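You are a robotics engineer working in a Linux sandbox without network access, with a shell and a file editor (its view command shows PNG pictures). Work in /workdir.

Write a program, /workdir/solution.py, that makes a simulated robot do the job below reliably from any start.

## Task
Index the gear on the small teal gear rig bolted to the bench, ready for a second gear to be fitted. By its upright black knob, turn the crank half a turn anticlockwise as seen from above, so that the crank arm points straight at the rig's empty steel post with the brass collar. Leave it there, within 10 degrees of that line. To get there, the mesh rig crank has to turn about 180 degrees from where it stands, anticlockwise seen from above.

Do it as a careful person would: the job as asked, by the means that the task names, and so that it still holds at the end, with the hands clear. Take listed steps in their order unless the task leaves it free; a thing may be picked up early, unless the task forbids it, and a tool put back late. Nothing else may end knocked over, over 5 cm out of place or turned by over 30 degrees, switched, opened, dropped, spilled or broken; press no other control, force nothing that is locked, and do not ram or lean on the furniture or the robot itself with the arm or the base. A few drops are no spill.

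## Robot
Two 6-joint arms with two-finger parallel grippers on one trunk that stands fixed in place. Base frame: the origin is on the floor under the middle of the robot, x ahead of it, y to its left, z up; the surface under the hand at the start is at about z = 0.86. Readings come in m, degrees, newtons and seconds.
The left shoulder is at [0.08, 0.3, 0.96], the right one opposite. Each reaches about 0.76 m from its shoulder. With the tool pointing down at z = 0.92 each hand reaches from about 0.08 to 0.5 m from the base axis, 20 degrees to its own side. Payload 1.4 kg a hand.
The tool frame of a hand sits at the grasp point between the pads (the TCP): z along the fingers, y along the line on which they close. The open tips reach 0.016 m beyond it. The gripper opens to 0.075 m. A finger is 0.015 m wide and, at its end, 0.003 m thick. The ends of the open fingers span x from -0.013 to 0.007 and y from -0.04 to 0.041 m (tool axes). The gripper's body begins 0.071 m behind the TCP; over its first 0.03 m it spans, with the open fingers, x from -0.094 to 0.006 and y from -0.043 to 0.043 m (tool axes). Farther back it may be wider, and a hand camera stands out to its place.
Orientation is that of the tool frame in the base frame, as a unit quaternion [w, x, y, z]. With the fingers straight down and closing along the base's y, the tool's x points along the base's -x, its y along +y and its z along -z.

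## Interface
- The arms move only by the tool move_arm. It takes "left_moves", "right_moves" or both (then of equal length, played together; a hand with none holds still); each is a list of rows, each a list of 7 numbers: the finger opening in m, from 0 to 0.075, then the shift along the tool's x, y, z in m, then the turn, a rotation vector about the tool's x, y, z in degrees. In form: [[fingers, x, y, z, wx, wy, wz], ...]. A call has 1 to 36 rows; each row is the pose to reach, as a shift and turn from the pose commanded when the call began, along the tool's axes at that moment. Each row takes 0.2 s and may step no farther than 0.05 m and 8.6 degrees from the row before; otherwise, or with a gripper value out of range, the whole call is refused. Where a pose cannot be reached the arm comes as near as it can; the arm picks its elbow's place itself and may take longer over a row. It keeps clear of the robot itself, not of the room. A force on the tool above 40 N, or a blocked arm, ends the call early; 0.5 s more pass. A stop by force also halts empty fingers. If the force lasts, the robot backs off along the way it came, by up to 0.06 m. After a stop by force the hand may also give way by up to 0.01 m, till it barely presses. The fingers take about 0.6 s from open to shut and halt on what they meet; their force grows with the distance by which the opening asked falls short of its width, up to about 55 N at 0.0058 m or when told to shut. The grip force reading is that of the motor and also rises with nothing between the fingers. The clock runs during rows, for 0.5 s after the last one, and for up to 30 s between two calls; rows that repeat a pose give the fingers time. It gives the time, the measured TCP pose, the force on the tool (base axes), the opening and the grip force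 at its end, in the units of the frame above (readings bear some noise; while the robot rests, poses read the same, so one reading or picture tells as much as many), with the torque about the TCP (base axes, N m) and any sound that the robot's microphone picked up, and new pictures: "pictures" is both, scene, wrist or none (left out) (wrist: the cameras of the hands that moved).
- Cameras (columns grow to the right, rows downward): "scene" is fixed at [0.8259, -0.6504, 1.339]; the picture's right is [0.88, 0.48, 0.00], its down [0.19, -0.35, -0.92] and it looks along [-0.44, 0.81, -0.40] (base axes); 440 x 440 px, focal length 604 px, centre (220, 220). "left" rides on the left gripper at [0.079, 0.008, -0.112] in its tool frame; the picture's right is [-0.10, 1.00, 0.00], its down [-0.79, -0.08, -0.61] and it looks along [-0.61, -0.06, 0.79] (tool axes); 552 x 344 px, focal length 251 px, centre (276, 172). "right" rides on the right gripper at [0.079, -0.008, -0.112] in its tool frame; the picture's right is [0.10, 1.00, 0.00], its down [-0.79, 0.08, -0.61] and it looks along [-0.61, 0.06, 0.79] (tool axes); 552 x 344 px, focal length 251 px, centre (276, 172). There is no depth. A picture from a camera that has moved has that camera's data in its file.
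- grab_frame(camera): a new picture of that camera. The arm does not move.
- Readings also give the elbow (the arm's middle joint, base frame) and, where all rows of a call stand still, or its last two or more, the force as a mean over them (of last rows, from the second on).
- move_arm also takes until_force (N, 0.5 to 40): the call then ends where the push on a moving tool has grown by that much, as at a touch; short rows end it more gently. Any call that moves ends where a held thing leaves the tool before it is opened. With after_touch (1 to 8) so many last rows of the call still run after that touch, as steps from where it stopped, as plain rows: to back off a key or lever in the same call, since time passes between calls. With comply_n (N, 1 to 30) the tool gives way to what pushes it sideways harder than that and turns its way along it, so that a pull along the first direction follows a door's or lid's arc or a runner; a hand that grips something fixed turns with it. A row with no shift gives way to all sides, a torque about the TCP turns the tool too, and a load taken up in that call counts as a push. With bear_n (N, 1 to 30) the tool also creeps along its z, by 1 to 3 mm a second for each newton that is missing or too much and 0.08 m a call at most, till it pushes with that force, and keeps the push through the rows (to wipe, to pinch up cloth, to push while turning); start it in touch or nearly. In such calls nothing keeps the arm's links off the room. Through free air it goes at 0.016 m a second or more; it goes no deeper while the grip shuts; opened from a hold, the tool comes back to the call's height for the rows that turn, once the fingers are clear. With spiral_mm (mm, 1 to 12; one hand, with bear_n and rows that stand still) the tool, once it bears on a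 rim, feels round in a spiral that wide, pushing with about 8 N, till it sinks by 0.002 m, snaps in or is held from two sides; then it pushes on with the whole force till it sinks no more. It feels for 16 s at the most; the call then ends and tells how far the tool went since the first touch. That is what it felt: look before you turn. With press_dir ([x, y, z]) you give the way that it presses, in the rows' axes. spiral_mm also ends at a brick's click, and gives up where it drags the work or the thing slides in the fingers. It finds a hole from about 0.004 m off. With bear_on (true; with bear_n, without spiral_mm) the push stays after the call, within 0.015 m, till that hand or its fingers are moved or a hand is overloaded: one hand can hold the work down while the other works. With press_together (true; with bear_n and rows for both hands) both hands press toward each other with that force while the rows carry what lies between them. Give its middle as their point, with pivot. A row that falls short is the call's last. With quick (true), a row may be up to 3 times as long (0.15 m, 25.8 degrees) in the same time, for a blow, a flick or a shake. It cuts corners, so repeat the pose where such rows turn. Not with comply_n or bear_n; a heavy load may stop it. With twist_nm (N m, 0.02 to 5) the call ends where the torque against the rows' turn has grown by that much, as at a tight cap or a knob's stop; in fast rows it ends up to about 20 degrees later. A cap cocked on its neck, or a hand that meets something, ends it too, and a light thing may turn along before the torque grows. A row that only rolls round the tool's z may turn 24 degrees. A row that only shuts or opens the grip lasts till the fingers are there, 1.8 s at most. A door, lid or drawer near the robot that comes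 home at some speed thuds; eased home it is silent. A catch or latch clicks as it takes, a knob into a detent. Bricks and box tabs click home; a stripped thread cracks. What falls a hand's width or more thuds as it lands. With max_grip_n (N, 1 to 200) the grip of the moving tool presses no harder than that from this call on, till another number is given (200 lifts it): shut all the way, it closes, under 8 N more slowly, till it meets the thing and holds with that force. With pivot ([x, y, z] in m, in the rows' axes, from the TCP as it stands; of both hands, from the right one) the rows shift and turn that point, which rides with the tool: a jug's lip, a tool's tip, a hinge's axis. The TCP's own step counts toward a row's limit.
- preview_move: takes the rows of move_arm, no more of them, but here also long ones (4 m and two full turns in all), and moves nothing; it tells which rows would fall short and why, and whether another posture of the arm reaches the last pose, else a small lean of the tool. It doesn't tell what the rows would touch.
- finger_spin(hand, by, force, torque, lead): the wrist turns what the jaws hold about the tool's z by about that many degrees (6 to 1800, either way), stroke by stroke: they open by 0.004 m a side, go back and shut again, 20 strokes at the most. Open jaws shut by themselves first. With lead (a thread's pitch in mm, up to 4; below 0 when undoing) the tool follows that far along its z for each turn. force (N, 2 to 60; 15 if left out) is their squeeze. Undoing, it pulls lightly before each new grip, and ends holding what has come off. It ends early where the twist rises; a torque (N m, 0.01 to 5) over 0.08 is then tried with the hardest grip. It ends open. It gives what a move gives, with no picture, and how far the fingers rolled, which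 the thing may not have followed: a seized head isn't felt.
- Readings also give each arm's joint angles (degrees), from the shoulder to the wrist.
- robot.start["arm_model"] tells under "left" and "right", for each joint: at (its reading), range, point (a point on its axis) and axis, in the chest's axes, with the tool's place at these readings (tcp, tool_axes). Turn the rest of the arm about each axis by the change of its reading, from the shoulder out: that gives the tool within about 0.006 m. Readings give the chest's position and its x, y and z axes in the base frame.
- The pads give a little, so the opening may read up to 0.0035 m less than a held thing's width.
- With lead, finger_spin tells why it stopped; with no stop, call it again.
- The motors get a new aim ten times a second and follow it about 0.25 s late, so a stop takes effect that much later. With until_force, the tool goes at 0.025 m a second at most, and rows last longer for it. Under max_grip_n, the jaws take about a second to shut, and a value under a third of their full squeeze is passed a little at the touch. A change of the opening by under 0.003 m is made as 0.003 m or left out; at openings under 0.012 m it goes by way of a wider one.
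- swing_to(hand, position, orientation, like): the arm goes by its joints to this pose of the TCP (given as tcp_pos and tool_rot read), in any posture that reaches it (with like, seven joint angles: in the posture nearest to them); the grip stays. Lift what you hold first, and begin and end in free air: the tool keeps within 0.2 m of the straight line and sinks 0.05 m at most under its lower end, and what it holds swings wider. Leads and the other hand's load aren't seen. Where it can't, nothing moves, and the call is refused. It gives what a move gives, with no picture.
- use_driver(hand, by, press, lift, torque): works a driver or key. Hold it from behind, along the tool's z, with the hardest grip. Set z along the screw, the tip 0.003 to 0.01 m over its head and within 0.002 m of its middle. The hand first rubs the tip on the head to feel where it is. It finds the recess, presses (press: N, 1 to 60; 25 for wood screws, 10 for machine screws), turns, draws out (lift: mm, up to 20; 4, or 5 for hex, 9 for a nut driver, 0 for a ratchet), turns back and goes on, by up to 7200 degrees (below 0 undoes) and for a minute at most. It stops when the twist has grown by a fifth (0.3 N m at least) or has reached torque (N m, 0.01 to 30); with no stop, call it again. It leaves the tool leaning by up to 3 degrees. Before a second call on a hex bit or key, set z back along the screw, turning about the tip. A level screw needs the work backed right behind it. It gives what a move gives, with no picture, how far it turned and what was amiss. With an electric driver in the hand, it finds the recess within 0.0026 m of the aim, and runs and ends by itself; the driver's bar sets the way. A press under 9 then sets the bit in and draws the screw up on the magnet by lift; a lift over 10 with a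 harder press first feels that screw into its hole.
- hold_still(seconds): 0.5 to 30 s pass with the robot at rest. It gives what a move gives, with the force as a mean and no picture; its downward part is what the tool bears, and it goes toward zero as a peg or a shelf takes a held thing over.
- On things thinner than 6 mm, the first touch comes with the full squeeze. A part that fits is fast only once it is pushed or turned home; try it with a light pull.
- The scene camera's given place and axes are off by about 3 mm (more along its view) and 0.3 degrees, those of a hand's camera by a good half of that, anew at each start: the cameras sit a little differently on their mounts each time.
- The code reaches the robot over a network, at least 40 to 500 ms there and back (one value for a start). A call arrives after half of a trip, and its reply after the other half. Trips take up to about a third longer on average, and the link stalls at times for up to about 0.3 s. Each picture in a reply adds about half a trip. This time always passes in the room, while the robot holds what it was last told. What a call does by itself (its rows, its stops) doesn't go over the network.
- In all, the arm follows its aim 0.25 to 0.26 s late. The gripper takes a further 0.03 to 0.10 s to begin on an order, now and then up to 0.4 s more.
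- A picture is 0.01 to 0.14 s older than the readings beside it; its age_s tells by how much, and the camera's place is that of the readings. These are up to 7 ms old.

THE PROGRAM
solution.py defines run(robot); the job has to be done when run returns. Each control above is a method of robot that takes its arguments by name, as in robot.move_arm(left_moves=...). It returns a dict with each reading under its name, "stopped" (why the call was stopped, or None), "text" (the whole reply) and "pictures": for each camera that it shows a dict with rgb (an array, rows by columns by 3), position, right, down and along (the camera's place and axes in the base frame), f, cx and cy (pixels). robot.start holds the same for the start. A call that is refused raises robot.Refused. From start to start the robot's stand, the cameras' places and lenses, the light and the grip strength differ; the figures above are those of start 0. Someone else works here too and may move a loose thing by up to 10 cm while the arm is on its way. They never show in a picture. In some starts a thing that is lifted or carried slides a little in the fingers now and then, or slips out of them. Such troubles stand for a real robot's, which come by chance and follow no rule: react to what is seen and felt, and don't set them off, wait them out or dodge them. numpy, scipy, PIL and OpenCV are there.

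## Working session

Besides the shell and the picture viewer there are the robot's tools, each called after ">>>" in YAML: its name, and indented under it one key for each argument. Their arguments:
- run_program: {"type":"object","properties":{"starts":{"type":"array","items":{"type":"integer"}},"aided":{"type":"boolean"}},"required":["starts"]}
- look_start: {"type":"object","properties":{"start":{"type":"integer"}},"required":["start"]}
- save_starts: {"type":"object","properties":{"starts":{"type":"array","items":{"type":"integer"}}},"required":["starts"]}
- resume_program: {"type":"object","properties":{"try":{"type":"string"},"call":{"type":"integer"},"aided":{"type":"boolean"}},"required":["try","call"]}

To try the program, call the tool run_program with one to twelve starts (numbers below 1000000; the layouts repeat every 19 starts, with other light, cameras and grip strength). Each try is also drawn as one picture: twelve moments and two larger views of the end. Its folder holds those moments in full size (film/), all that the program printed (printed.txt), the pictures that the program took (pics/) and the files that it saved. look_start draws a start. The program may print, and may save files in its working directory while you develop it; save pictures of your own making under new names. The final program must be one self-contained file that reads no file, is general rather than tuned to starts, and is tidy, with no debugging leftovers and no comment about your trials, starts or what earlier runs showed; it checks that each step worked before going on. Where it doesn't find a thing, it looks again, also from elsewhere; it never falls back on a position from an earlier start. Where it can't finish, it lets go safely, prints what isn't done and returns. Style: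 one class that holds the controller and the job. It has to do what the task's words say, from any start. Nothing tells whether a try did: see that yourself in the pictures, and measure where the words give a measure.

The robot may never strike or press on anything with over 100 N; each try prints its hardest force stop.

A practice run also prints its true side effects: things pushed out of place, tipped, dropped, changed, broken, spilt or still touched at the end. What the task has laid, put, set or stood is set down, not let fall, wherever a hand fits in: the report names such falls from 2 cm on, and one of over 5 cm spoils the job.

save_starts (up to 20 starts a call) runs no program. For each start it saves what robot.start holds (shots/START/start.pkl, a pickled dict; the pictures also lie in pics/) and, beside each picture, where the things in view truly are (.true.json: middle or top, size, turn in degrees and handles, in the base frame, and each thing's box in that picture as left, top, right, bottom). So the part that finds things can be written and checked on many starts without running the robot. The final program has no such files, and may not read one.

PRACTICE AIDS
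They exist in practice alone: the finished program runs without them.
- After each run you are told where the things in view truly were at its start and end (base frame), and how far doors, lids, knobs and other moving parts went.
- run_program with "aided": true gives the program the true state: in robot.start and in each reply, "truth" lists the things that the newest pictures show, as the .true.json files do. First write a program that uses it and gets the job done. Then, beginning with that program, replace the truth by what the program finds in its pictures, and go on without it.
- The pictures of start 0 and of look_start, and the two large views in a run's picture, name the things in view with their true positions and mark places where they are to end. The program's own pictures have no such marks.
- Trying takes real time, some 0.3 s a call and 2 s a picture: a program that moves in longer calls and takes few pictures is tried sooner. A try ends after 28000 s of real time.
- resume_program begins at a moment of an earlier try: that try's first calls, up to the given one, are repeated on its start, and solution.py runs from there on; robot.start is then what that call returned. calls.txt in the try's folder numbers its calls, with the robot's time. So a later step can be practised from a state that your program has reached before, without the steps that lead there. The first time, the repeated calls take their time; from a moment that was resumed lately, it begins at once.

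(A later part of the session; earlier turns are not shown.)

View /tmp/m.png

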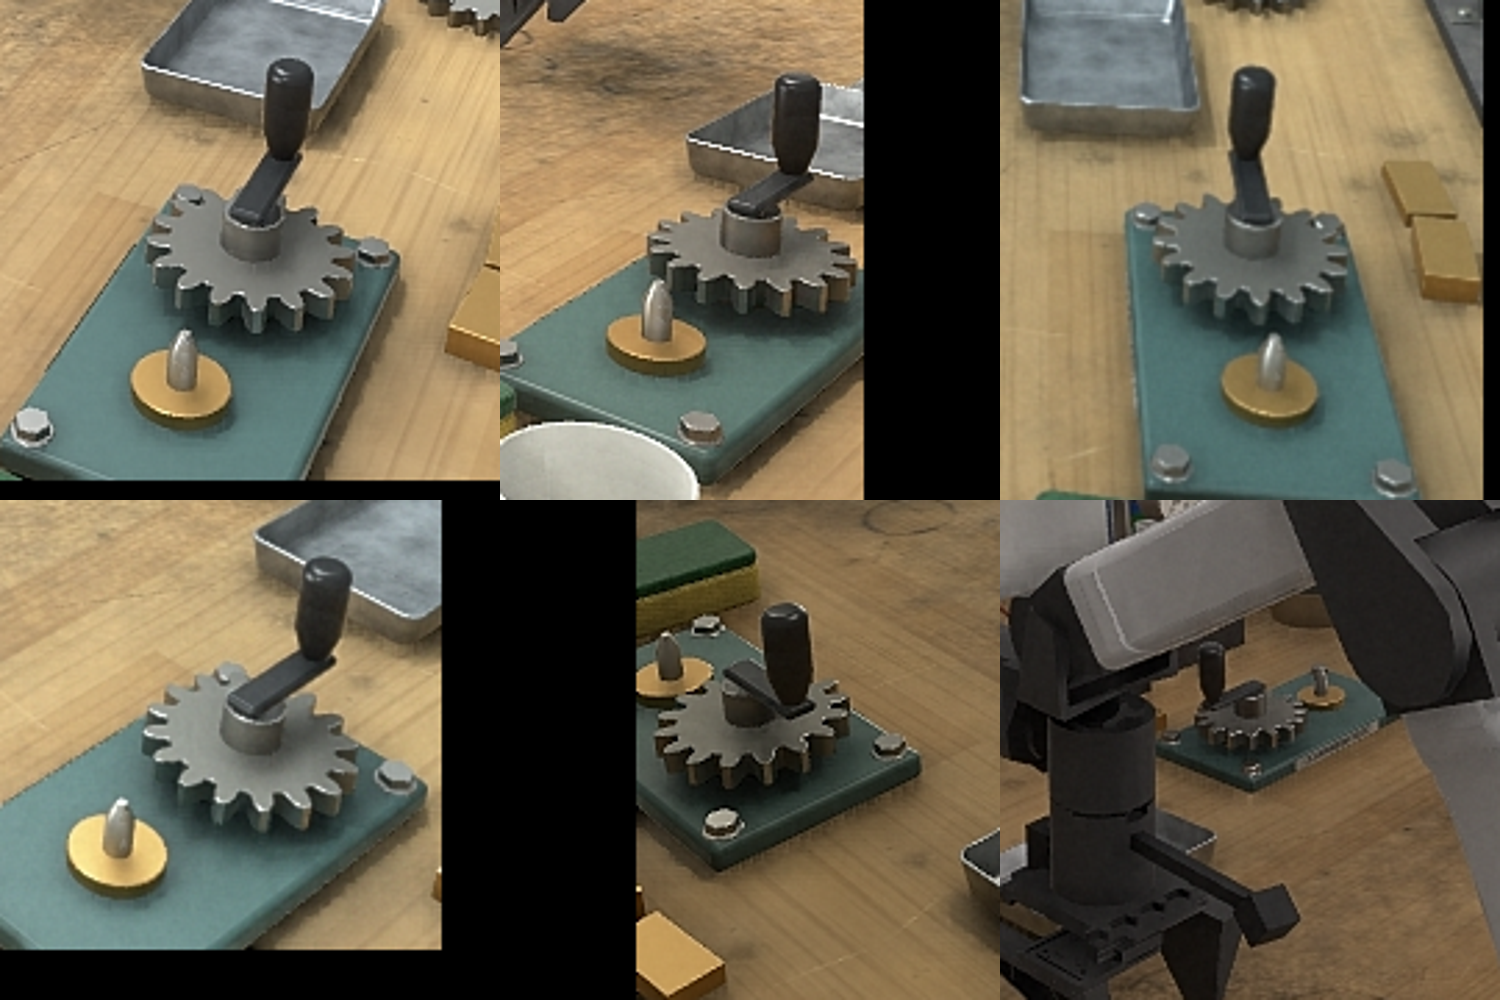

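```bash
cd /workdir; cat > solution.py <<'E'
import numpy as np, pickle
from scipy.spatial.transform import Rotation as Rot
def ori(yaw,pitch,roll=0):
    y,p=np.radians([yaw,pitch])
    z=np.array([np.cos(y)*np.cos(p),np.sin(y)*np.cos(p),-np.sin(p)]);yy=np.array([-np.sin(y),np.cos(y),0])
    return np.c_[np.cross(yy,z),yy,z]@Rot.from_euler('z',roll,degrees=True).as_matrix()
class C:
    def __init__(s,robot):
        s.r=robot;s.last=robot.start;s.log=[]
        s.cmd={h:s.pose(h) for h in('left','right')};s.op={'left':.075,'right':.075}
    def pose(s,h):
        w,x,y,z=s.last[h+'_tool_rot'];return np.array(s.last[h+'_tcp_pos']),Rot.from_quat([x,y,z,w]).as_matrix()
    def note(s,tag,h):
        p,R=s.pose(h);L=s.last
        cr=[t for t in L.get('truth',[]) if 'rig' in t['name']] if isinstance(L.get('truth'),list) else L.get('truth')
        print(tag,h,'t',L['time_s'],'p',p,'err',np.round((p-s.cmd[h][0])*1000,1),np.round(Rot.from_matrix(R@s.cmd[h][1].T).as_rotvec(degrees=True),1),'F',L[h+'_contact_force'],'op',L[h+'_opening'],L[h+'_gripper_force'],L['stopped'],[ (c['now'],c['handles']) for c in cr] if isinstance(cr,list) else cr)
        s.log.append((tag,h,dict(L)))
    def path(s,h,poses,op=None,tag='',**k):
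        if op is not None:s.op[h]=op
        p0,R0=s.cmd[h]
        rows=[[s.op[h],*(R0.T@(p-p0)),*Rot.from_matrix(R0.T@R).as_rotvec(degrees=True)] for p,R in poses]
        s.last=s.r.move_arm(**{h+'_moves':[[float(v) for v in r] for r in rows]},**k);s.cmd[h]=poses[-1];s.note(tag,h)
    def go(s,h,p,R,step=.025,**k):
        p0,R0=s.cmd[h];p=np.array(p);w=Rot.from_matrix(R0.T@R).as_rotvec()
        n=int(max(np.linalg.norm(p-p0)/step,np.degrees(np.linalg.norm(w))/6))+1
        s.path(h,[(p0+(p-p0)*i/n,R0@Rot.from_rotvec(w*i/n).as_matrix()) for i in list(range(1,n+1))+[n,n]],**k)
def run(robot):
    c=C(robot);T=robot.start['truth']
    T=T if isinstance(T,list) else T['things']
    t=[x for x in T if 'rig' in x['name']][0];pv=np.array(t['pivot']);kn=np.array(t['handles'][0])
    for h,sy in(('left',.3),('right',-.3)):
        c.go(h,c.cmd[h][0]+[0,0,.12],c.cmd[h][1],tag='up')
        yaw=np.degrees(np.arctan2(pv[1]-.03-sy,pv[0]-.06));u=np.array([np.cos(np.radians(yaw)),np.sin(np.radians(yaw)),0]);b=np.array([.06,sy,0])
        c.go(h,b+u*.5+[0,0,1.02],ori(yaw,58),tag='v1',pictures='both')
        c.go(h,b+u*.58+[0,0,1.0],ori(yaw,42),tag='v2',pictures='wrist')
        c.go(h,b+u*.58+[0,0,1.08],ori(yaw,35,-np.sign(sy)*85),tag='v3',pictures='both')
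        c.go(h,b+u*.58+[0,0,1.08],ori(yaw,35,0),tag='v3b')
        c.go(h,b+u*.58+[0,0,1.08],ori(yaw,35,np.sign(sy)*85),tag='v4',pictures='both')
        c.go(h,b+u*.5+[0,0,1.02],ori(yaw,58),tag='v1')
    h='right';yaw=np.degrees(np.arctan2(pv[1]+.3,pv[0]-.06));R=ori(yaw,22)
    g=kn+[0,0,.004]
    def servo(p):
        c.go(h,c.cmd[h][0]+p-c.pose(h)[0],R,step=.01,tag='servo',pictures='wrist')
    c.go(h,g-R[:,2]*.08,R,tag='pre',pictures='both');servo(g-R[:,2]*.08)
    servo(g-R[:,2]*.04);servo(g);servo(g)
    c.path(h,[c.cmd[h]]*6,op=0,max_grip_n=25,tag='grip',pictures='both')
    c0=c.cmd[h][0]-(kn-pv)
    for a0 in range(0,180,30):
        c.path(h,[(c0+Rot.from_euler('z',a,degrees=True).apply(kn-pv),R) for a in range(a0+5,a0+31,5)],tag=f'arc{a0+30}',pictures='both')
    c.path(h,[c.cmd[h]]*4,op=.075,tag='open',pictures='both')
    c.go(h,c.cmd[h][0]-R[:,2]*.08,R,tag='back',pictures='both')
    pickle.dump(c.log,open('log.pkl','wb'))
E
```

```text
(no output)
```

>>> run_program:
  starts: [0]
  aided: true

```text
start 0: the program ran to its end; ended at 81 s after 28 calls; force stops 0; side effects: none; picture: runs/002_start0/film.png
truly, at the start (base frame, m): mesh rig crank middle [0.66, -0.041, 0.9], turned to 0.0 degrees (shut 0.0, open 360.0); ink pad middle [0.46, -0.45, 0.868], turned -90.0 degrees; 15 mm spanner middle [0.57, 0.355, 0.864], turned -88.0 degrees; sponge middle [0.605, -0.25, 0.876]; steel parts tray middle [0.6, 0.17, 0.871], turned -90.0 degrees; bench scale tare button middle [0.594, -0.515, 0.879], slid to -0.0 (shut 0.0, open 0.002); new change gear middle [0.7, 0.3, 0.866], turned -90.0 degrees; steel tender panel middle [0.6, 0.54, 0.861], turned -90.0 degrees; bench scale middle [0.68, -0.46, 0.869], turned -90.0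 degrees; oily eccentric middle [0.73, 0.52, 0.868], turned -40.0 degrees; job card middle [0.63, -0.63, 0.861], turned -87.0 degrees; thin slide block middle [0.76, 0.05, 0.865], turned -86.0 degrees; sanding block middle [0.605, 0.695, 0.875], turned -2.0 degrees
truly, at the end (base frame, m): mesh rig crank middle [0.66, -0.041, 0.9], turned to 0.0 degrees (shut 0.0, open 360.0); sponge middle [0.605, -0.25, 0.876]; steel parts tray middle [0.6, 0.17, 0.871], turned -90.0 degrees; thick slide block middle [0.76, -0.012, 0.867], turned -95.0 degrees; pot of small nuts middle [0.74, -0.32, 0.898], turned -90.0 degrees; thin slide block middle [0.76, 0.05, 0.865], turned -86.0 degrees; gauge lifting knob middle [0.866, -0.165, 1.041], slid to -0.0 (shut 0.0, open 0.024); ink pad middle [0.46, -0.45, 0.868], turned -90.0 degrees; 15 mm spanner middle [0.57, 0.355, 0.864], turned -88.0 degrees; weighing dish middle [0.83, -0.31, 0.878], turned -90.0 degrees; bench scale middle [0.68, -0.46, 0.869], turned -90.0 degrees; new change gear middle [0.7, 0.3, 0.866], turned -90.0 degrees; test pump lever middle [0.865, 0.047, 1.052], turned to -0.0 degrees (shut 0.0, open 40.0); pump ram middle [0.865, 0.13, 0.973], slid to 0.0 (shut 0.0, open 0.032); let-off valve middle [0.912, -0.045, 0.93], turned to 0.0 degrees (shut 0.0, open 90.0)
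truly, parts that move: mesh rig crank turns from 0 (shut) to 360 (open) degrees: 0 at the start, 0 to 0 on the way, 0 at the end; bench scale tare button slides from 0 (shut) to 2 (open) mm: -0 at the start, -0 to -0 on the way, -0 at the end; test pump lever turns from 0 (shut) to 40 (open) degrees: -0 at the start, -0 to -0 on the way, -0 at the end; pump ram slides from 0 (shut) to 32 (open) mm: 0 at the start, 0 to 0 on the way, 0 at the end; gauge lifting knob slides from 0 (shut) to 24 (open) mm: -0 at the start, -0 to -0 on the way, -0 at the end; let-off valve turns from 0 (shut) to 90 (open) degrees: 0 at the start, 0 to 0 on the way, 0 at the end
] err [ 2.2 -1.2 -7.1] [ 0.1  1.  -0.4] F [2.6, 0.8, -0.8] op 0.0749 0.0 None [(0.0, [[0.66, -0.008, 0.946]])]
v1 right t 49.5 p [ 0.5307 -0.1256  1.0226] err [1.8 0.9 2.6] [-0.2 -0.8  0.5] F [1.0, 0.9, 0.5] op 0.0749 0.1 None [(0.0, [[0.66, -0.008, 0.946]])]
pre right t 52.0 p [ 0.5933 -0.036   0.9918] err [ 1.7  0.7 11.8] [ 0.5 -0.6  0.2] F [0.3, 0.0, 2.2] op 0.0749 0.0 None [(0.0, [[0.66, -0.008, 0.946]])]
servo right t 53.8 p [ 0.5905 -0.0382  0.9749] err [ 0.6 -0.8  6.8] [ 0.3 -0.3  0.2] F [0.9, 0.4, 1.6] op 0.0749 0.1 None [(0.0, [[0.66, -0.008, 0.946]])]
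servo right t 55.1 p [ 0.5939 -0.0361  0.9648] err [-31.3 -14.5   6.6] [-0.1  0.4  0.2] F [-4.7, -2.7, -1.1] op 0.0749 0.1 None [(0.0, [[0.66, -0.008, 0.946]])]
servo right t 56.2 p [ 0.5939 -0.0361  0.9649] err [-97.4 -42.6  21.5] [-0.1  0.4  0.2] F [-4.7, -1.6, -0.3] op 0.0749 0.0 None [(0.0, [[0.66, -0.008, 0.946]])]
servo right t 57.2 p [ 0.594  -0.0361  0.965 ] err [-163.4  -70.7   36.5] [-0.1  0.4  0.2] F [-4.1, -2.5, -1.3] op 0.0749 0.0 None [(0.0, [[0.66, -0.008, 0.946]])]
grip right t 62.7 p [ 0.5951 -0.0354  0.9678] err [-162.3  -70.    39.3] [0.  0.1 0.2] F [-3.0, -1.4, 1.1] op 0.0 10.4 None [(0.0, [[0.66, -0.008, 0.946]])]
arc30 right t 64.9 p [ 0.5777 -0.0403  0.9586] err [-159.7  -69.5   30.1] [-0.4  0.9  0.3] F [4.8, 2.4, -0.5] op 0.0 9.9 None [(0.0, [[0.66, -0.008, 0.946]])]
arc60 right t 67.1 p [ 0.5618 -0.0527  0.9594] err [-161.   -67.3   30.9] [-0.3  0.8  0.1] F [5.7, 3.3, -1.0] op 0.0 10.0 None [(0.0, [[0.66, -0.008, 0.946]])]
arc90 right t 69.3 p [ 0.5568 -0.0728  0.9595] err [-160.6  -67.4   31. ] [-0.1  0.9 -0.2] F [5.2, 3.3, -0.6] op 0.0 10.2 None [(0.0, [[0.66, -0.008, 0.946]])]
arc120 right t 71.5 p [ 0.5624 -0.0922  0.9591] err [-160.4  -66.8   30.6] [-0.   0.9 -0.1] F [3.2, 2.5, -1.4] op 0.0 10.7 None [(0.0, [[0.66, -0.008, 0.946]])]
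arc150 right t 73.7 p [ 0.5752 -0.1081  0.9687] err [-162.2  -68.1   40.2] [ 0.4 -0.3 -0.2] F [-5.4, -0.7, 0.0] op 0.0 10.6 None [(0.0, [[0.66, -0.008, 0.946]])]
arc180 right t 75.9 p [ 0.5943 -0.1133  0.9689] err [-163.1  -67.9   40.4] [ 0.5 -0.4 -0.1] F [-5.2, -1.1, -1.1] op 0.0 10.9 None [(0.0, [[0.66, -0.008, 0.946]])]
open right t 78.1 p [ 0.595  -0.1134  0.9679] err [-162.4  -68.    39.4] [ 0.1 -0.2 -0.2] F [-4.8, -0.9, -0.7] op 0.0749 0.1 None [(0.0, [[0.66, -0.008, 0.946]])]
back right t 80.3 p [ 0.5312 -0.1419  0.9955] err [-157.8  -67.8   37. ] [ 0.4 -0.1 -0.4] F [3.7, 2.4, -0.6] op 0.0749 0.1 None [(0.0, [[0.66, -0.008, 0.946]])]
```

```bash
cd /workdir; cat runs/002_start0/printed.txt | cut -c1-170 | head -20; ls runs/002_start0 runs/002_start0/pics | head -100 | tr '\n' ' '; python3 -c "
import pickle
L=pickle.load(open('runs/002_start0/log.pkl','rb'))
for t,h,d in L[15:18]:
    print(t,h,d['text'][:1500]);print(d.keys())
"
```

```text
up left t 2.0 p [0.396  0.3012 1.0068] err [-1.   0.4 -0. ] [-0.  -0.3 -0.1] F [-4.3, -0.8, -1.8] op 0.0749 0.0 None [(0.0, [[0.66, -0.008, 0.946]])]
v1 left t 5.6 p [0.4828 0.0359 1.0232] err [-0.2  2.4  3.2] [-0.6 -0.1  0.4] F [-0.3, 0.0, 0.5] op 0.0749 0.1 None [(0.0, [[0.66, -0.008, 0.946]])]
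v2 left t 7.8 p [ 0.5502 -0.0074  1.0087] err [-0.5  1.8  8.7] [-0.5 -0.5  0.2] F [0.1, -0.3, 1.5] op 0.0749 0.1 None [(0.0, [[0.66, -0.008, 0.946]])]
v3 left t 12.1 p [ 0.5505 -0.012   1.0726] err [-0.2 -2.8 -7.4] [ 0.6  0.6 -0.6] F [4.4, -2.2, 1.7] op 0.0749 0.0 None [(0.0, [[0.66, -0.008, 0.946]])]
v3b left t 16.4 p [ 0.5501 -0.0069  1.0828] err [-0.6  2.3  2.8] [-0.4 -0.   0.3] F [-4.0, 3.4, -3.3] op 0.0749 0.1 None [(0.0, [[0.66, -0.008, 0.946]])]
v4 left t 20.6 p [ 0.5518 -0.0084  1.0725] err [ 1.1  0.8 -7.5] [0.3 0.9 0.2] F [3.1, -1.9, 1.2] op 0.0749 0.1 None [(0.0, [[0.66, -0.008, 0.946]])]
v1 left t 25.0 p [0.4834 0.0316 1.02  ] err [ 0.4 -1.9  0. ] [ 0.3 -0.8 -0.4] F [1.1, -1.4, 1.3] op 0.0749 0.1 None [(0.0, [[0.66, -0.008, 0.946]])]
up right t 27.1 p [ 0.3962 -0.3002  1.0013] err [-1.5  0.  -4.2] [-0.   0.7  0. ] F [-1.6, -0.1, -2.5] op 0.0749 0.1 None [(0.0, [[0.66, -0.008, 0.946]])]
v1 right t 30.1 p [ 0.5267 -0.1269  1.0227] err [-2.2 -0.4  2.7] [ 0.3  0.3 -0.3] F [-4.4, -0.8, -2.1] op 0.0749 0.0 None [(0.0, [[0.66, -0.008, 0.946]])]
v2 right t 32.3 p [ 0.6022 -0.1004  1.0072] err [-1.8 -1.7  7.2] [ 0.2 -0.2 -0.2] F [-3.1, -0.9, 0.5] op 0.0749 0.0 None [(0.0, [[0.66, -0.008, 0.946]])]
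v3 right t 36.5 p [ 0.6042 -0.0958  1.0731] err [ 0.2  2.9 -6.9] [-0.2  0.8  0.5] F [4.7, 1.1, 1.5] op 0.0749 0.1 None [(0.0, [[0.66, -0.008, 0.946]])]
v3b right t 40.9 p [ 0.6032 -0.0994  1.0834] err [-0.8 -0.7  3.4] [ 0.5 -0.1 -0.2] F [-4.1, -2.2, -1.8] op 0.0749 0.1 None [(0.0, [[0.66, -0.008, 0.946]])]
v4 right t 45.1 p [ 0.6062 -0.0999  1.0729] err [ 2.2 -1.2 -7.1] [ 0.1  1.  -0.4] F [2.6, 0.8, -0.8] op 0.0749 0.0 None [(0.0, [[0.66, -0.008, 0.946]])]
v1 right t 49.5 p [ 0.5307 -0.1256  1.0226] err [1.8 0.9 2.6] [-0.2 -0.8  0.5] F [1.0, 0.9, 0.5] op 0.0749 0.1 None [(0.0, [[0.66, -0.008, 0.946]])]
pre right t 52.0 p [ 0.5933 -0.036   0.9918] err [ 1.7  0.7 11.8] [ 0.5 -0.6  0.2] F [0.3, 0.0, 2.2] op 0.0749 0.0 None [(0.0, [[0.66, -0.008, 0.946]])]
servo right t 53.8 p [ 0.5905 -0.0382  0.9749] err [ 0.6 -0.8  6.8] [ 0.3 -0.3  0.2] F [0.9, 0.4, 1.6] op 0.0749 0.1 None [(0.0, [[0.66, -0.008, 0.946]])]
servo right t 55.1 p [ 0.5939 -0.0361  0.9648] err [-31.3 -14.5   6.6] [-0.1  0.4  0.2] F [-4.7, -2.7, -1.1] op 0.0749 0.1 None [(0.0, [[0.66, -0.008, 0.946]])]
servo right t 56.2 p [ 0.5939 -0.0361  0.9649] err [-97.4 -42.6  21.5] [-0.1  0.4  0.2] F [-4.7, -1.6, -0.3] op 0.0749 0.0 None [(0.0, [[0.66, -0.008, 0.946]])]
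servo right t 57.2 p [ 0.594  -0.0361  0.965 ] err [-163.4  -70.7   36.5] [-0.1  0.4  0.2] F [-4.1, -2.5, -1.3] op 0.0749 0.0 None [(0.0, [[0.66, -0.008, 0.946]])]
grip right t 62.7 p [ 0.5951 -0.0354  0.9678] err [-162.3  -70.    39.3] [0.  0.1 0.2] F [-3.0, -1.4, 1.1] op 0.0 10.4 None [(0.0, [[0.66, -0.008, 0.946]])]
runs/002_start0: calls.txt film film.png log.pkl pics printed.txt solution.py  runs/002_start0/pics: 000_left.json 000_left.png 000_right.json 000_right.png 000_scene.json 000_scene.png 002_left.json 002_left.png 002_scene.json 002_scene.png 003_left.json 003_left.png 004_left.json 004_left.png 004_scene.json 004_scene.png 006_left.json 006_left.png 006_scene.json 006_scene.png 010_right.json 010_right.png 010_scene.json 010_scene.png 011_right.json 011_right.png 012_right.json 012_right.png 012_scene.json 012_scene.png 014_right.json 014_right.png 014_scene.json 014_scene.png 016_right.json 016_right.png 016_scene.json 016_scene.png 017_right.json 017_right.png 018_right.json 018_right.png 019_right.json 019_right.png 020_right.json 020_right.png 022_right.json 022_right.png 022_scene.json 022_scene.png 023_right.json 023_right.png 023_scene.json 023_scene.png 024_right.json 024_right.png 024_scene.json 024_scene.png 025_right.json 025_right.png 025_scene.json 025_scene.png 026_right.json 026_right.png 026_scene.json 026_scene.png 027_right.json 027_right.png 027_scene.json 027_scene.png 028_right.json 028_right.png 028_scene.json 028_scene.png 029_right.json 029_right.png 029_scene.json 029_scene.png 030_right.json 030_right.png 030_scene.json 030_scene.png servo right time_s: 53.8
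left_tcp_pos: [0.4832, 0.0321, 1.0197]
left_tool_rot: [0.269, 0.27, 0.921, -0.073]
left_contact_force: [0.7, -0.3, 0.4]
left_mean force: [0.28, -0.21, 0.34]
left_torque: [0.0, -0.05, -0.03]
left_opening: 0.0749
left_gripper_force: 0.1
left_joint angles: [32.5, 33.6, 0.0, 54.9, 59.1, 90.5, -0.3]
left_elbow: [0.2, 0.211, 1.18]
right_tcp_pos: [0.5905, -0.0382, 0.9749]
right_tool_rot: [0.551, -0.164, 0.811, 0.113]
right_contact_force: [0.9, 0.4, 1.6]
right_mean force: [0.69, 0.07, 2.2]
right_torque: [-0.02, 0.05, 0.05]
right_opening: 0.0749
right_gripper_force: 0.1
right_joint angles: [27.2, 28.9, 0.0, 95.0, -12.2, 93.9, 1.7]
right_elbow: [0.1909, -0.2318, 1.1909]
right joints allow a turn about the tool's z of: [110.0, 0.0]
chest position: [-0.0002, -0.0003, 0.9602]
chest axes: [[1.0, 0.0, 0.0], [0.0, 1.0, 0.0], [0.0, 0.0, 1.0]]
dict_keys(['stopped', 'text', 'time_s', 'left_tcp_pos', 'left_tool_rot', 'left_contact_force', 'left_mean force', 'left_torque', 'left_opening', 'left_gripper_force', 'left_joint angles', 'left_elbow', 'right_tcp_pos', 'right_tool_rot', 'right_contact_force', 'right_mean force', 'right_torque', 'right_opening', 'right_gripper_force', 'right_joint angles', 'right_elbow', "right joints allow a turn about the tool's z of", 'chest position', 'chest axes', 'truth', 'pictures'])
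servo right time_s: 55.1
left_tcp_pos: [0.4832, 0.0321, 1.0197]
left_tool_rot: [0.269, 0.27, 0.921, -0.073]
left_contact_force: [0.8, 0.1, -0.1]
left_torque: [0.01, -0.06, 0.0]
left_opening: 0.0749
left_gripper_force: 0.0
left_joint angles: [32.5, 33.6, 0.0, 54.9, 59.1, 90.5, -0.3]
left_elbow: [0.2, 0.211, 1.18]
right_tcp_pos: [0.5939, -0.0361, 0.9648]
right_tool_rot: [0.545, -0.165, 0.814, 0.111]
right_contact_force: [-4.7, -2.7, -1.1]
right_torque: [0.02, 0.03, -0.02]
right_opening: 0.0749
right_gripper_force: 0.1
right_joint angles: [27.3, 30.7, 0.0, 94.0, -12.2, 93.9, 1.7]
right_elbow: [0.197, -0.2289, 1.187]
right hand out of reach, approached as far as the arm can: row 2 (row 2: the arm would meet the other arm; short by 0.012 m and 0.0 degrees)
right joints allow a turn about the tool's z of: [110.0, 0.0]
chest position: [-0.0002, -0.0003, 0.9602]
chest axes: [[1.0, 0.0, 0.0], [0.0, 1.0, 0.0], [0.0, 0.0, 1.0]]
dict_keys(['stopped', 'text', 'time_s', 'left_tcp_pos', 'left_tool_rot', 'left_contact_force', 'left_torque', 'left_opening', 'left_gripper_force', 'left_joint angles', 'left_elbow', 'right_tcp_pos', 'right_tool_rot', 'right_contact_force', 'right_torque', 'right_opening', 'right_gripper_force', 'right_joint angles', 'right_elbow', 'right hand out of reach, approached as far as the arm can', "right joints allow a turn about the tool's z of", 'chest position', 'chest axes', 'truth', 'pictures'])
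servo right time_s: 56.2
left_tcp_pos: [0.4832, 0.0321, 1.0197]
left_tool_rot: [0.269, 0.27, 0.921, -0.073]
left_contact_force: [0.2, -1.1, 0.7]
left_torque: [0.02, -0.02, -0.05]
left_opening: 0.0749
left_gripper_force: 0.1
left_joint angles: [32.5, 33.6, 0.0, 54.9, 59.1, 90.5, -0.3]
left_elbow: [0.2, 0.211, 1.18]
right_tcp_pos: [0.5939, -0.0361, 0.9649]
right_tool_rot: [0.545, -0.165, 0.814, 0.111]
right_contact_force: [-4.7, -1.6, -0.3]
right_torque: [-0.01, 0.02, -0.01]
right_opening: 0.0749
right_gripper_force: 0.0
right_joint angles: [27.3, 30.7, 0.0, 94.0, -12.2, 93.9, 1.7]
right_elbow: [0.197, -0.2289, 1.187]
right hand out of reach, approached as far as the arm can: row 1 (row 1: the arm would meet the other arm; short by 0.009 m and 0.0 degrees)
right joints allow a turn about the tool's z of: [110.0, 0.0]
chest position: [-0.0002, -0.0003, 0.9602]
chest axes: [[1.0, 0.0, 0.0], [0.0, 1.0, 0.0], [0.0, 0.0, 1.0]]
dict_keys(['stopped', 'text', 'time_s', 'left_tcp_pos', 'left_tool_rot', 'left_contact_force', 'left_torque', 'left_opening', 'left_gripper_force', 'left_joint angles', 'left_elbow', 'right_tcp_pos', 'right_tool_rot', 'right_contact_force', 'right_torque', 'right_opening', 'right_gripper_force', 'right_joint angles', 'right_elbow', 'right hand out of reach, approached as far as the arm can', "right joints allow a turn about the tool's z of", 'chest position', 'chest axes', 'truth', 'pictures'])
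```

View /workdir/runs/002_start0/film.png

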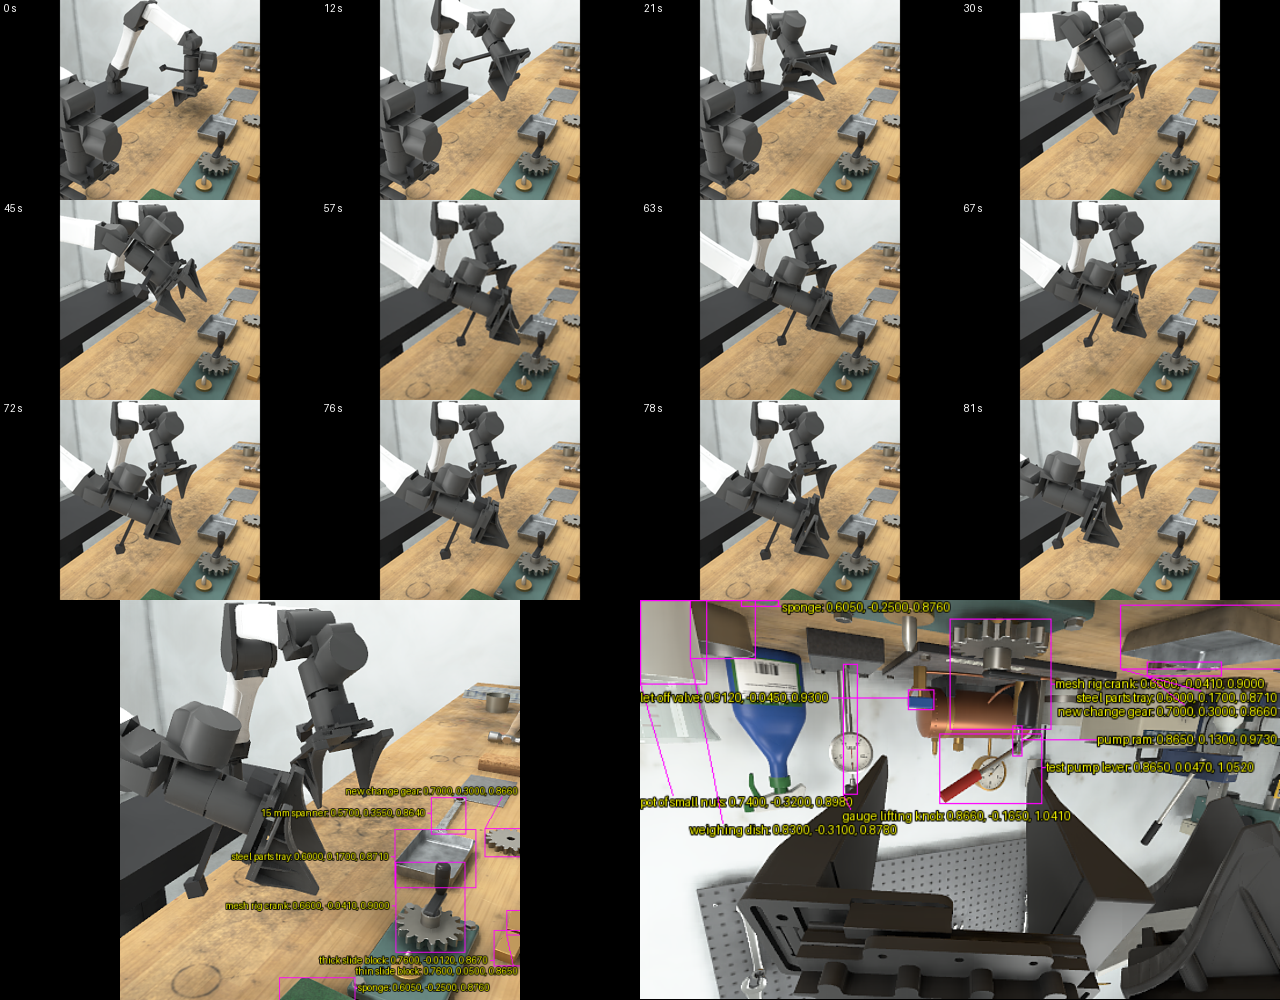

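```bash
cd /workdir; cat > dev/mont.py <<'E'
import sys
from PIL import Image, ImageDraw
def mont(files,out='/tmp/m.png',cols=3):
    ims=[Image.open(f).convert('RGB') for f in files]
    w=max(i.width for i in ims);h=max(i.height for i in ims)
    W=Image.new('RGB',(w*cols,h*((len(ims)+cols-1)//cols)))
    for i,(im,f) in enumerate(zip(ims,files)):
        ImageDraw.Draw(im).text((5,h-15 if im.height==h else 5),f[-34:],fill=(255,0,0));W.paste(im,(w*(i%cols),h*(i//cols)))
    W.save(out)
if __name__=='__main__': mont(sys.argv[1:])
E
P=runs/002_start0/pics; python3 dev/mont.py $P/002_left.png $P/003_left.png $P/004_left.png $P/006_left.png $P/010_right.png $P/011_right.png $P/012_right.png $P/014_right.png $P/016_right.png
```

```text
(no output)
```

View /tmp/m.png

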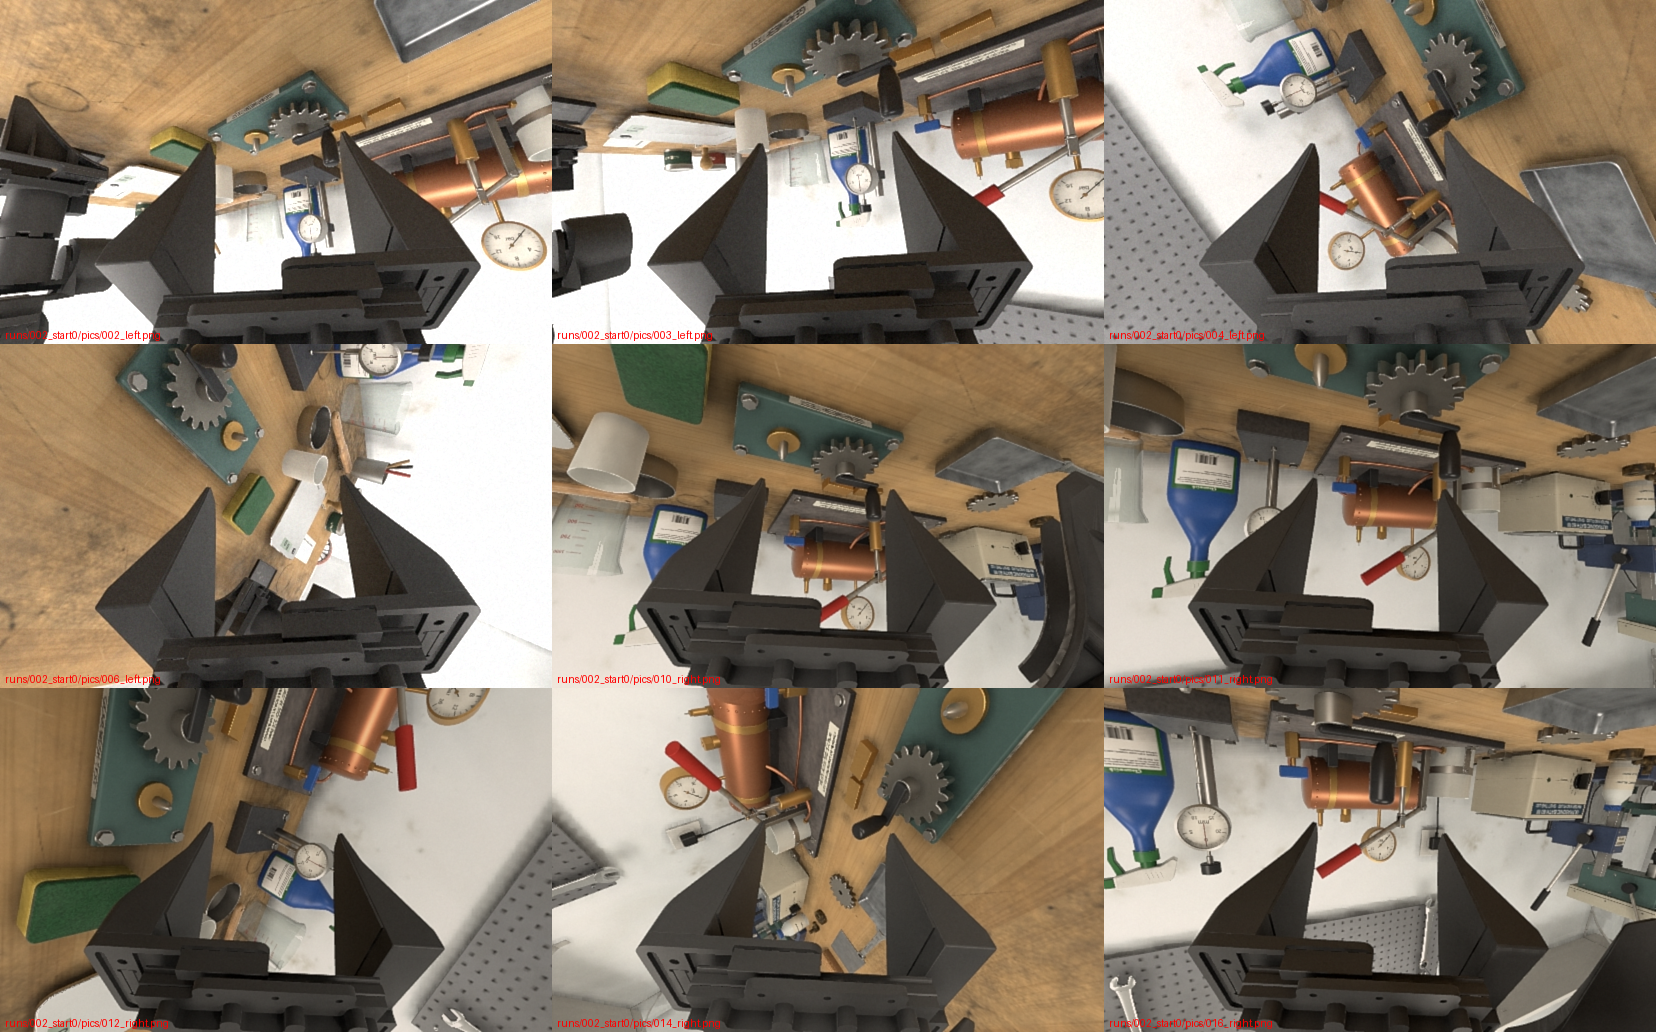

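```bash
cd /workdir; python3 - <<'E'
s=open('solution.py').read()
a=s.index("    for h,sy in(('left',.3)");b=s.index("    h='right';yaw")
s=s[:a]+"    h='right';c.go(h,c.cmd[h][0]+[0,0,.12],c.cmd[h][1],tag='up')\n"+s[b:]
s=s.replace("R=ori(yaw,22)","R=ori(yaw,22 if pv[0]<.7 else 15)")
s=s.replace("    c.go(h,g-R[:,2]*.08,R,tag='pre'","    c.go(h,g-R[:,2]*.12+[0,0,.03],R,tag='pre0',pictures='wrist')\n    c.go(h,g-R[:,2]*.08,R,tag='pre'")
s=s.replace("tag=f'arc{a0+30}',pictures='both'","tag=f'arc{a0+30}',pictures='wrist'")
s=s.replace("L['stopped'],","L['stopped'],[v for k,v in L.items() if 'reach' in k],")
open('solution.py','w').write(s)
E
```

```text
(no output)
```

>>> run_program:
  starts: [0,1]
  aided: true

```text
start 0: the program ran to its end; ended at 37 s after 16 calls; force stops 0; side effects: none; picture: runs/003_start0/film.png
truly, at the start (base frame, m): mesh rig crank middle [0.66, -0.041, 0.9], turned to 0.0 degrees (shut 0.0, open 360.0); ink pad middle [0.46, -0.45, 0.868], turned -90.0 degrees; 15 mm spanner middle [0.57, 0.355, 0.864], turned -88.0 degrees; sponge middle [0.605, -0.25, 0.876]; steel parts tray middle [0.6, 0.17, 0.871], turned -90.0 degrees; bench scale tare button middle [0.594, -0.515, 0.879], slid to -0.0 (shut 0.0, open 0.002); new change gear middle [0.7, 0.3, 0.866], turned -90.0 degrees; steel tender panel middle [0.6, 0.54, 0.861], turned -90.0 degrees; bench scale middle [0.68, -0.46, 0.869], turned -90.0 degrees; oily eccentric middle [0.73, 0.52, 0.868], turned -40.0 degrees; job card middle [0.63, -0.63, 0.861], turned -87.0 degrees; thin slide block middle [0.76, 0.05, 0.865], turned -86.0 degrees; sanding block middle [0.605, 0.695, 0.875], turned -2.0 degrees
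truly, at the end (base frame, m): mesh rig crank middle [0.654, -0.052, 0.9], turned to 117.9 degrees (shut 0.0, open 360.0); sponge middle [0.605, -0.25, 0.876]; 15 mm spanner middle [0.57, 0.355, 0.864], turned -88.0 degrees; thick slide block middle [0.76, -0.012, 0.867], turned -95.0 degrees; steel parts tray middle [0.6, 0.17, 0.871], turned -90.0 degrees; thin slide block middle [0.76, 0.05, 0.865], turned -86.0 degrees; gauge lifting knob middle [0.866, -0.165, 1.041], slid to -0.0 (shut 0.0, open 0.024); new change gear middle [0.7, 0.3, 0.866], turned -90.0 degrees; steel tender panel middle [0.6, 0.54, 0.861], turned -90.0 degrees; weighing dish middle [0.83, -0.31, 0.878], turned -90.0 degrees; test pump lever middle [0.865, 0.047, 1.052], turned to -0.0 degrees (shut 0.0, open 40.0); let-off valve middle [0.912, -0.045, 0.93], turned to 0.0 degrees (shut 0.0, open 90.0); pump ram middle [0.865, 0.13, 0.973], slid to 0.0 (shut 0.0, open 0.032); oily eccentric middle [0.73, 0.52, 0.868], turned -40.0 degrees; sanding block middle [0.605, 0.695, 0.875], turned -2.0 degrees
truly, parts that move: mesh rig crank turns from 0 (shut) to 360 (open) degrees: 0 at the start, 0 to 117.9 on the way, 117.9 at the end; bench scale tare button slides from 0 (shut) to 2 (open) mm: -0 at the start, -0 to -0 on the way, -0 at the end; test pump lever turns from 0 (shut) to 40 (open) degrees: -0 at the start, -0 to -0 on the way, -0 at the end; gauge lifting knob slides from 0 (shut) to 24 (open) mm: -0 at the start, -0 to -0 on the way, -0 at the end; pump ram slides from 0 (shut) to 32 (open) mm: 0 at the start, 0 to 0 on the way, 0 at the end; let-off valve turns from 0 (shut) to 90 (open) degrees: 0 at the start, 0 to 0 on the way, 0 at the end; gauge needle turns from 0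 (shut) to 350 (open) degrees: -0 at the start, -0 to -0 on the way, -0 at the end
[-0.   0.1  0. ] F [-3.2, -0.3, -2.4] op 0.0749 0.0 None [] [(0.0, [[0.66, -0.008, 0.946]])]
pre0 right t 5.6 p [ 0.5574 -0.0508  1.03  ] err [-0.   0.3  5. ] [0.4 0.  0. ] F [-1.3, -0.4, 0.9] op 0.0749 0.1 None [] [(0.0, [[0.66, -0.008, 0.946]])]
pre right t 7.5 p [ 0.588  -0.0375  0.9808] err [-3.6 -0.8  0.8] [-0.1  0.6 -0.1] F [-4.8, -1.3, -0.7] op 0.0749 0.1 None [] [(0.0, [[0.66, -0.008, 0.946]])]
servo right t 9.1 p [ 0.5922 -0.0365  0.9802] err [-3.  -0.6  1.1] [-0.1  0.4 -0.1] F [-5.1, -2.1, -0.5] op 0.0749 0.0 None [] [(0.0, [[0.66, -0.008, 0.946]])]
servo right t 11.1 p [ 0.6274 -0.0207  0.9692] err [-1.4  1.1  5.3] [ 0.3 -0.3 -0.2] F [-5.7, -2.1, -1.1] op 0.0749 0.1 None [] [(0.0, [[0.66, -0.008, 0.946]])]
servo right t 13.2 p [ 0.6606 -0.0084  0.95  ] err [-0.8  0.7  5.3] [ 0.3 -0.3 -0.2] F [-7.2, -3.3, -0.9] op 0.0749 0.0 None [] [(0.0, [[0.66, -0.008, 0.946]])]
servo right t 14.7 p [ 0.6607 -0.0085  0.95  ] err [-0.1  0.2  5.3] [ 0.3 -0.3 -0.4] F [-7.3, -3.4, -0.6] op 0.0749 0.0 None [] [(0.0, [[0.66, -0.008, 0.946]])]
grip right t 19.6 p [ 0.6597 -0.0068  0.9501] err [-1.1  1.9  5.4] [-0.2 -0.6  0.7] F [-2.6, -0.8, 0.7] op 0.021 20.5 None [] [(0.3, [[0.66, -0.008, 0.946]])]
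arc30 right t 21.8 p [ 0.6504 -0.008   0.9509] err [9.6 6.1 6.2] [ 0.5 -2.9  1.3] F [12.4, 6.3, 0.5] op 0.021 20.7 None [] [(11.4, [[0.652, -0.009, 0.946]])]
arc60 right t 24.4 p [ 0.6318 -0.0174  0.9511] err [ 5.6 11.3  6.4] [-0.4 -3.2  2.1] F [13.8, 8.8, -0.2] op 0.0206 26.3 None [] [(35.3, [[0.637, -0.016, 0.946]])]
arc90 right t 26.4 p [ 0.6224 -0.0274  0.9502] err [ 1.6 21.3  5.5] [-0.5 -3.3  3.9] F [6.3, 6.3, 0.0] op 0.0206 27.4 None [] [(51.3, [[0.629, -0.023, 0.946]])]
arc120 right t 28.6 p [ 0.6207 -0.0328  0.9497] err [-5.5 35.9  5. ] [-0.4 -3.1  6.7] F [3.9, 9.1, 0.9] op 0.0206 27.4 None [] [(57.3, [[0.626, -0.027, 0.946]])]
arc150 right t 30.7 p [ 0.6208 -0.0361  0.9491] err [-20.   47.2   4.4] [-0.5 -1.9  9.4] F [-8.8, 5.2, 0.2] op 0.021 29.4 None [] [(60.3, [[0.625, -0.028, 0.946]])]
arc180 right t 32.8 p [ 0.6236 -0.0352  0.948 ] err [-37.2  53.5   3.3] [-0.6  1.9 11.7] F [-16.8, 2.5, 4.5] op 0.022 27.4 None [] [(57.2, [[0.626, -0.027, 0.946]])]
open right t 34.9 p [ 0.6366 -0.0534  0.9455] err [-24.2  35.3   0.8] [1.3 2.5 7.3] F [-9.9, 1.3, 1.4] op 0.0749 0.6 None [] [(56.0, [[0.627, -0.026, 0.946]])]
back right t 37.0 p [ 0.592  -0.1149  0.9698] err [-0.4  2.5 -4.9] [0.3 1.  0.7] F [4.3, 1.5, 0.3] op 0.0749 0.1 None [] [(117.9, [[0.625, -0.067, 0.946]])]

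start 1: the program ran to its end; ended at 37 s after 16 calls; force stops 0; side effects: none; picture: runs/003_start1/film.png
truly, at the start (base frame, m): mesh rig crank middle [0.71, 0.009, 0.9], turned to 0.0 degrees (shut 0.0, open 360.0); ink pad middle [0.51, -0.4, 0.868], turned -90.0 degrees; 15 mm spanner middle [0.62, 0.405, 0.864], turned -88.0 degrees; steel parts tray middle [0.65, 0.22, 0.871], turned -90.0 degrees; sponge middle [0.655, -0.2, 0.876]; bench scale tare button middle [0.644, -0.465, 0.879], slid to -0.0 (shut 0.0, open 0.002); bench scale middle [0.73, -0.41, 0.869], turned -90.0 degrees; new change gear middle [0.75, 0.35, 0.866], turned -90.0 degrees; steel tender panel middle [0.65, 0.59, 0.861], turned -90.0 degrees; job card middle [0.68, -0.58, 0.861], turned -87.0 degrees
truly, at the end (base frame, m): mesh rig crank middle [0.704, -0.003, 0.9], turned to 129.5 degrees (shut 0.0, open 360.0); sponge middle [0.655, -0.2, 0.876]; thick slide block middle [0.81, 0.038, 0.867], turned -95.0 degrees; 15 mm spanner middle [0.62, 0.405, 0.864], turned -88.0 degrees; thin slide block middle [0.81, 0.1, 0.865], turned -86.0 degrees; steel parts tray middle [0.65, 0.22, 0.871], turned -90.0 degrees; gauge lifting knob middle [0.916, -0.115, 1.041], slid to -0.0 (shut 0.0, open 0.024); weighing dish middle [0.88, -0.26, 0.878], turned -90.0 degrees; let-off valve middle [0.962, 0.005, 0.93], turned to 0.0 degrees (shut 0.0, open 90.0); test pump lever middle [0.915, 0.097, 1.052], turned to -0.0 degrees (shut 0.0, open 40.0); new change gear middle [0.75, 0.35, 0.866], turned -90.0 degrees; pump ram middle [0.915, 0.18, 0.973], slid to 0.0 (shut 0.0, open 0.032); steel tender panel middle [0.65, 0.59, 0.861], turned -90.0 degrees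; degreaser spray middle [1.06, -0.23, 0.995], turned 80.0 degrees
truly, parts that move: mesh rig crank turns from 0 (shut) to 360 (open) degrees: 0 at the start, 0 to 129.5 on the way, 129.5 at the end; bench scale tare button slides from 0 (shut) to 2 (open) mm: -0 at the start, -0 to -0 on the way, -0 at the end; gauge lifting knob slides from 0 (shut) to 24 (open) mm: -0 at the start, -0 to -0 on the way, -0 at the end; test pump lever turns from 0 (shut) to 40 (open) degrees: -0 at the start, -0 to -0 on the way, -0 at the end; let-off valve turns from 0 (shut) to 90 (open) degrees: 0 at the start, 0 to 0 on the way, 0 at the end; pump ram slides from 0 (shut) to 32 (open) mm: 0 at the start, 0 to 0 on the way, 0 at the end; gauge needle turns from 0 (shut) to 350 (open) degrees: -0 at the start, -0 to -0 on the way, -0 at the end
0.4015 -0.3012  1.0035] err [ 1.   1.7 -2.4] [-0.1 -0.6  0.1] F [-3.2, -0.5, -2.2] op 0.075 0.0 None [] [(0.0, [[0.71, 0.042, 0.946]])]
pre0 right t 6.2 p [ 0.6034 -0.0092  1.0115] err [-1.5 -2.4  0.4] [0.1 0.3 0.1] F [-3.6, -0.4, 0.1] op 0.075 0.1 None [] [(0.0, [[0.71, 0.042, 0.946]])]
pre right t 8.1 p [0.637  0.0087 0.9724] err [-2.9 -0.7  1.7] [ 0.1  0.2 -0.1] F [-4.9, -4.2, 0.7] op 0.075 0.0 None [] [(0.0, [[0.71, 0.042, 0.946]])]
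servo right t 9.8 p [0.6411 0.0104 0.9731] err [-1.7  0.2  4.1] [ 0.4 -0.2 -0.1] F [-5.6, -4.1, -0.4] op 0.075 0.0 None [] [(0.0, [[0.71, 0.042, 0.946]])]
servo right t 11.9 p [0.6758 0.0261 0.9633] err [-0.9  0.6  7. ] [ 0.7 -0.8 -0.1] F [-6.8, -3.4, -0.3] op 0.075 0.0 None [] [(0.0, [[0.71, 0.042, 0.946]])]
servo right t 14.0 p [0.7103 0.0431 0.9509] err [-0.6  1.7  7.9] [ 0.5 -0.7  0.1] F [-8.8, -4.3, 0.5] op 0.075 0.1 None [] [(0.0, [[0.71, 0.042, 0.946]])]
servo right t 15.5 p [0.7099 0.0426 0.9497] err [-0.7  2.3  7.6] [ 0.5 -0.7 -0. ] F [1.2, 1.0, 1.1] op 0.075 0.1 None [] [(0.0, [[0.71, 0.042, 0.946]])]
grip right t 20.1 p [0.708 0.049 0.95 ] err [-2.6  8.7  7.9] [ 0.5 -1.1  1.7] F [-7.1, -2.0, -0.2] op 0.0202 22.1 None [] [(1.0, [[0.709, 0.042, 0.946]])]
arc30 right t 22.3 p [0.6947 0.0445 0.9499] err [4.1 9.6 7.8] [ 1.8 -3.   1.7] F [17.3, 8.9, 0.4] op 0.0204 22.9 None [] [(13.0, [[0.701, 0.041, 0.946]])]
arc60 right t 24.4 p [0.6802 0.0357 0.9505] err [ 4.2 15.4  8.4] [ 2.3 -3.5  2.6] F [14.8, 8.0, -0.6] op 0.0204 23.1 None [] [(35.9, [[0.687, 0.034, 0.946]])]
arc90 right t 26.5 p [0.669  0.0232 0.9514] err [-1.6 22.9  9.3] [ 2.1 -3.   3.5] F [9.8, 8.0, -2.7] op 0.0205 23.3 None [] [(58.1, [[0.676, 0.023, 0.946]])]
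arc120 right t 28.6 p [0.6674 0.0174 0.951 ] err [-8.6 37.1  8.9] [ 2.1 -2.9  5.8] F [7.6, 9.7, -1.8] op 0.0205 23.5 None [] [(63.9, [[0.674, 0.019, 0.946]])]
arc150 right t 30.7 p [0.6679 0.0137 0.9503] err [-22.7  48.    8.2] [ 1.6 -1.   8.4] F [-8.8, 2.4, -0.5] op 0.0205 23.3 None [] [(67.4, [[0.673, 0.017, 0.946]])]
arc180 right t 32.8 p [0.6744 0.0193 0.95  ] err [-36.2  59.    7.9] [ 1.   1.8 10.5] F [-12.3, 3.4, 3.6] op 0.0204 22.7 None [] [(59.1, [[0.676, 0.022, 0.946]])]
open right t 34.9 p [ 6.890e-01 -6.000e-04  9.511e-01] err [-21.6  39.1   9. ] [1.4 1.  7.2] F [-4.2, 3.1, 2.9] op 0.075 2.1 None [] [(58.6, [[0.676, 0.023, 0.946]])]
back right t 37.1 p [ 0.6395 -0.0695  0.952 ] err [ -1.    2.8 -10.8] [0.1 1.4 0.4] F [5.4, 2.2, -1.0] op 0.0745 0.0 None [] [(129.5, [[0.679, -0.024, 0.946]])]
```

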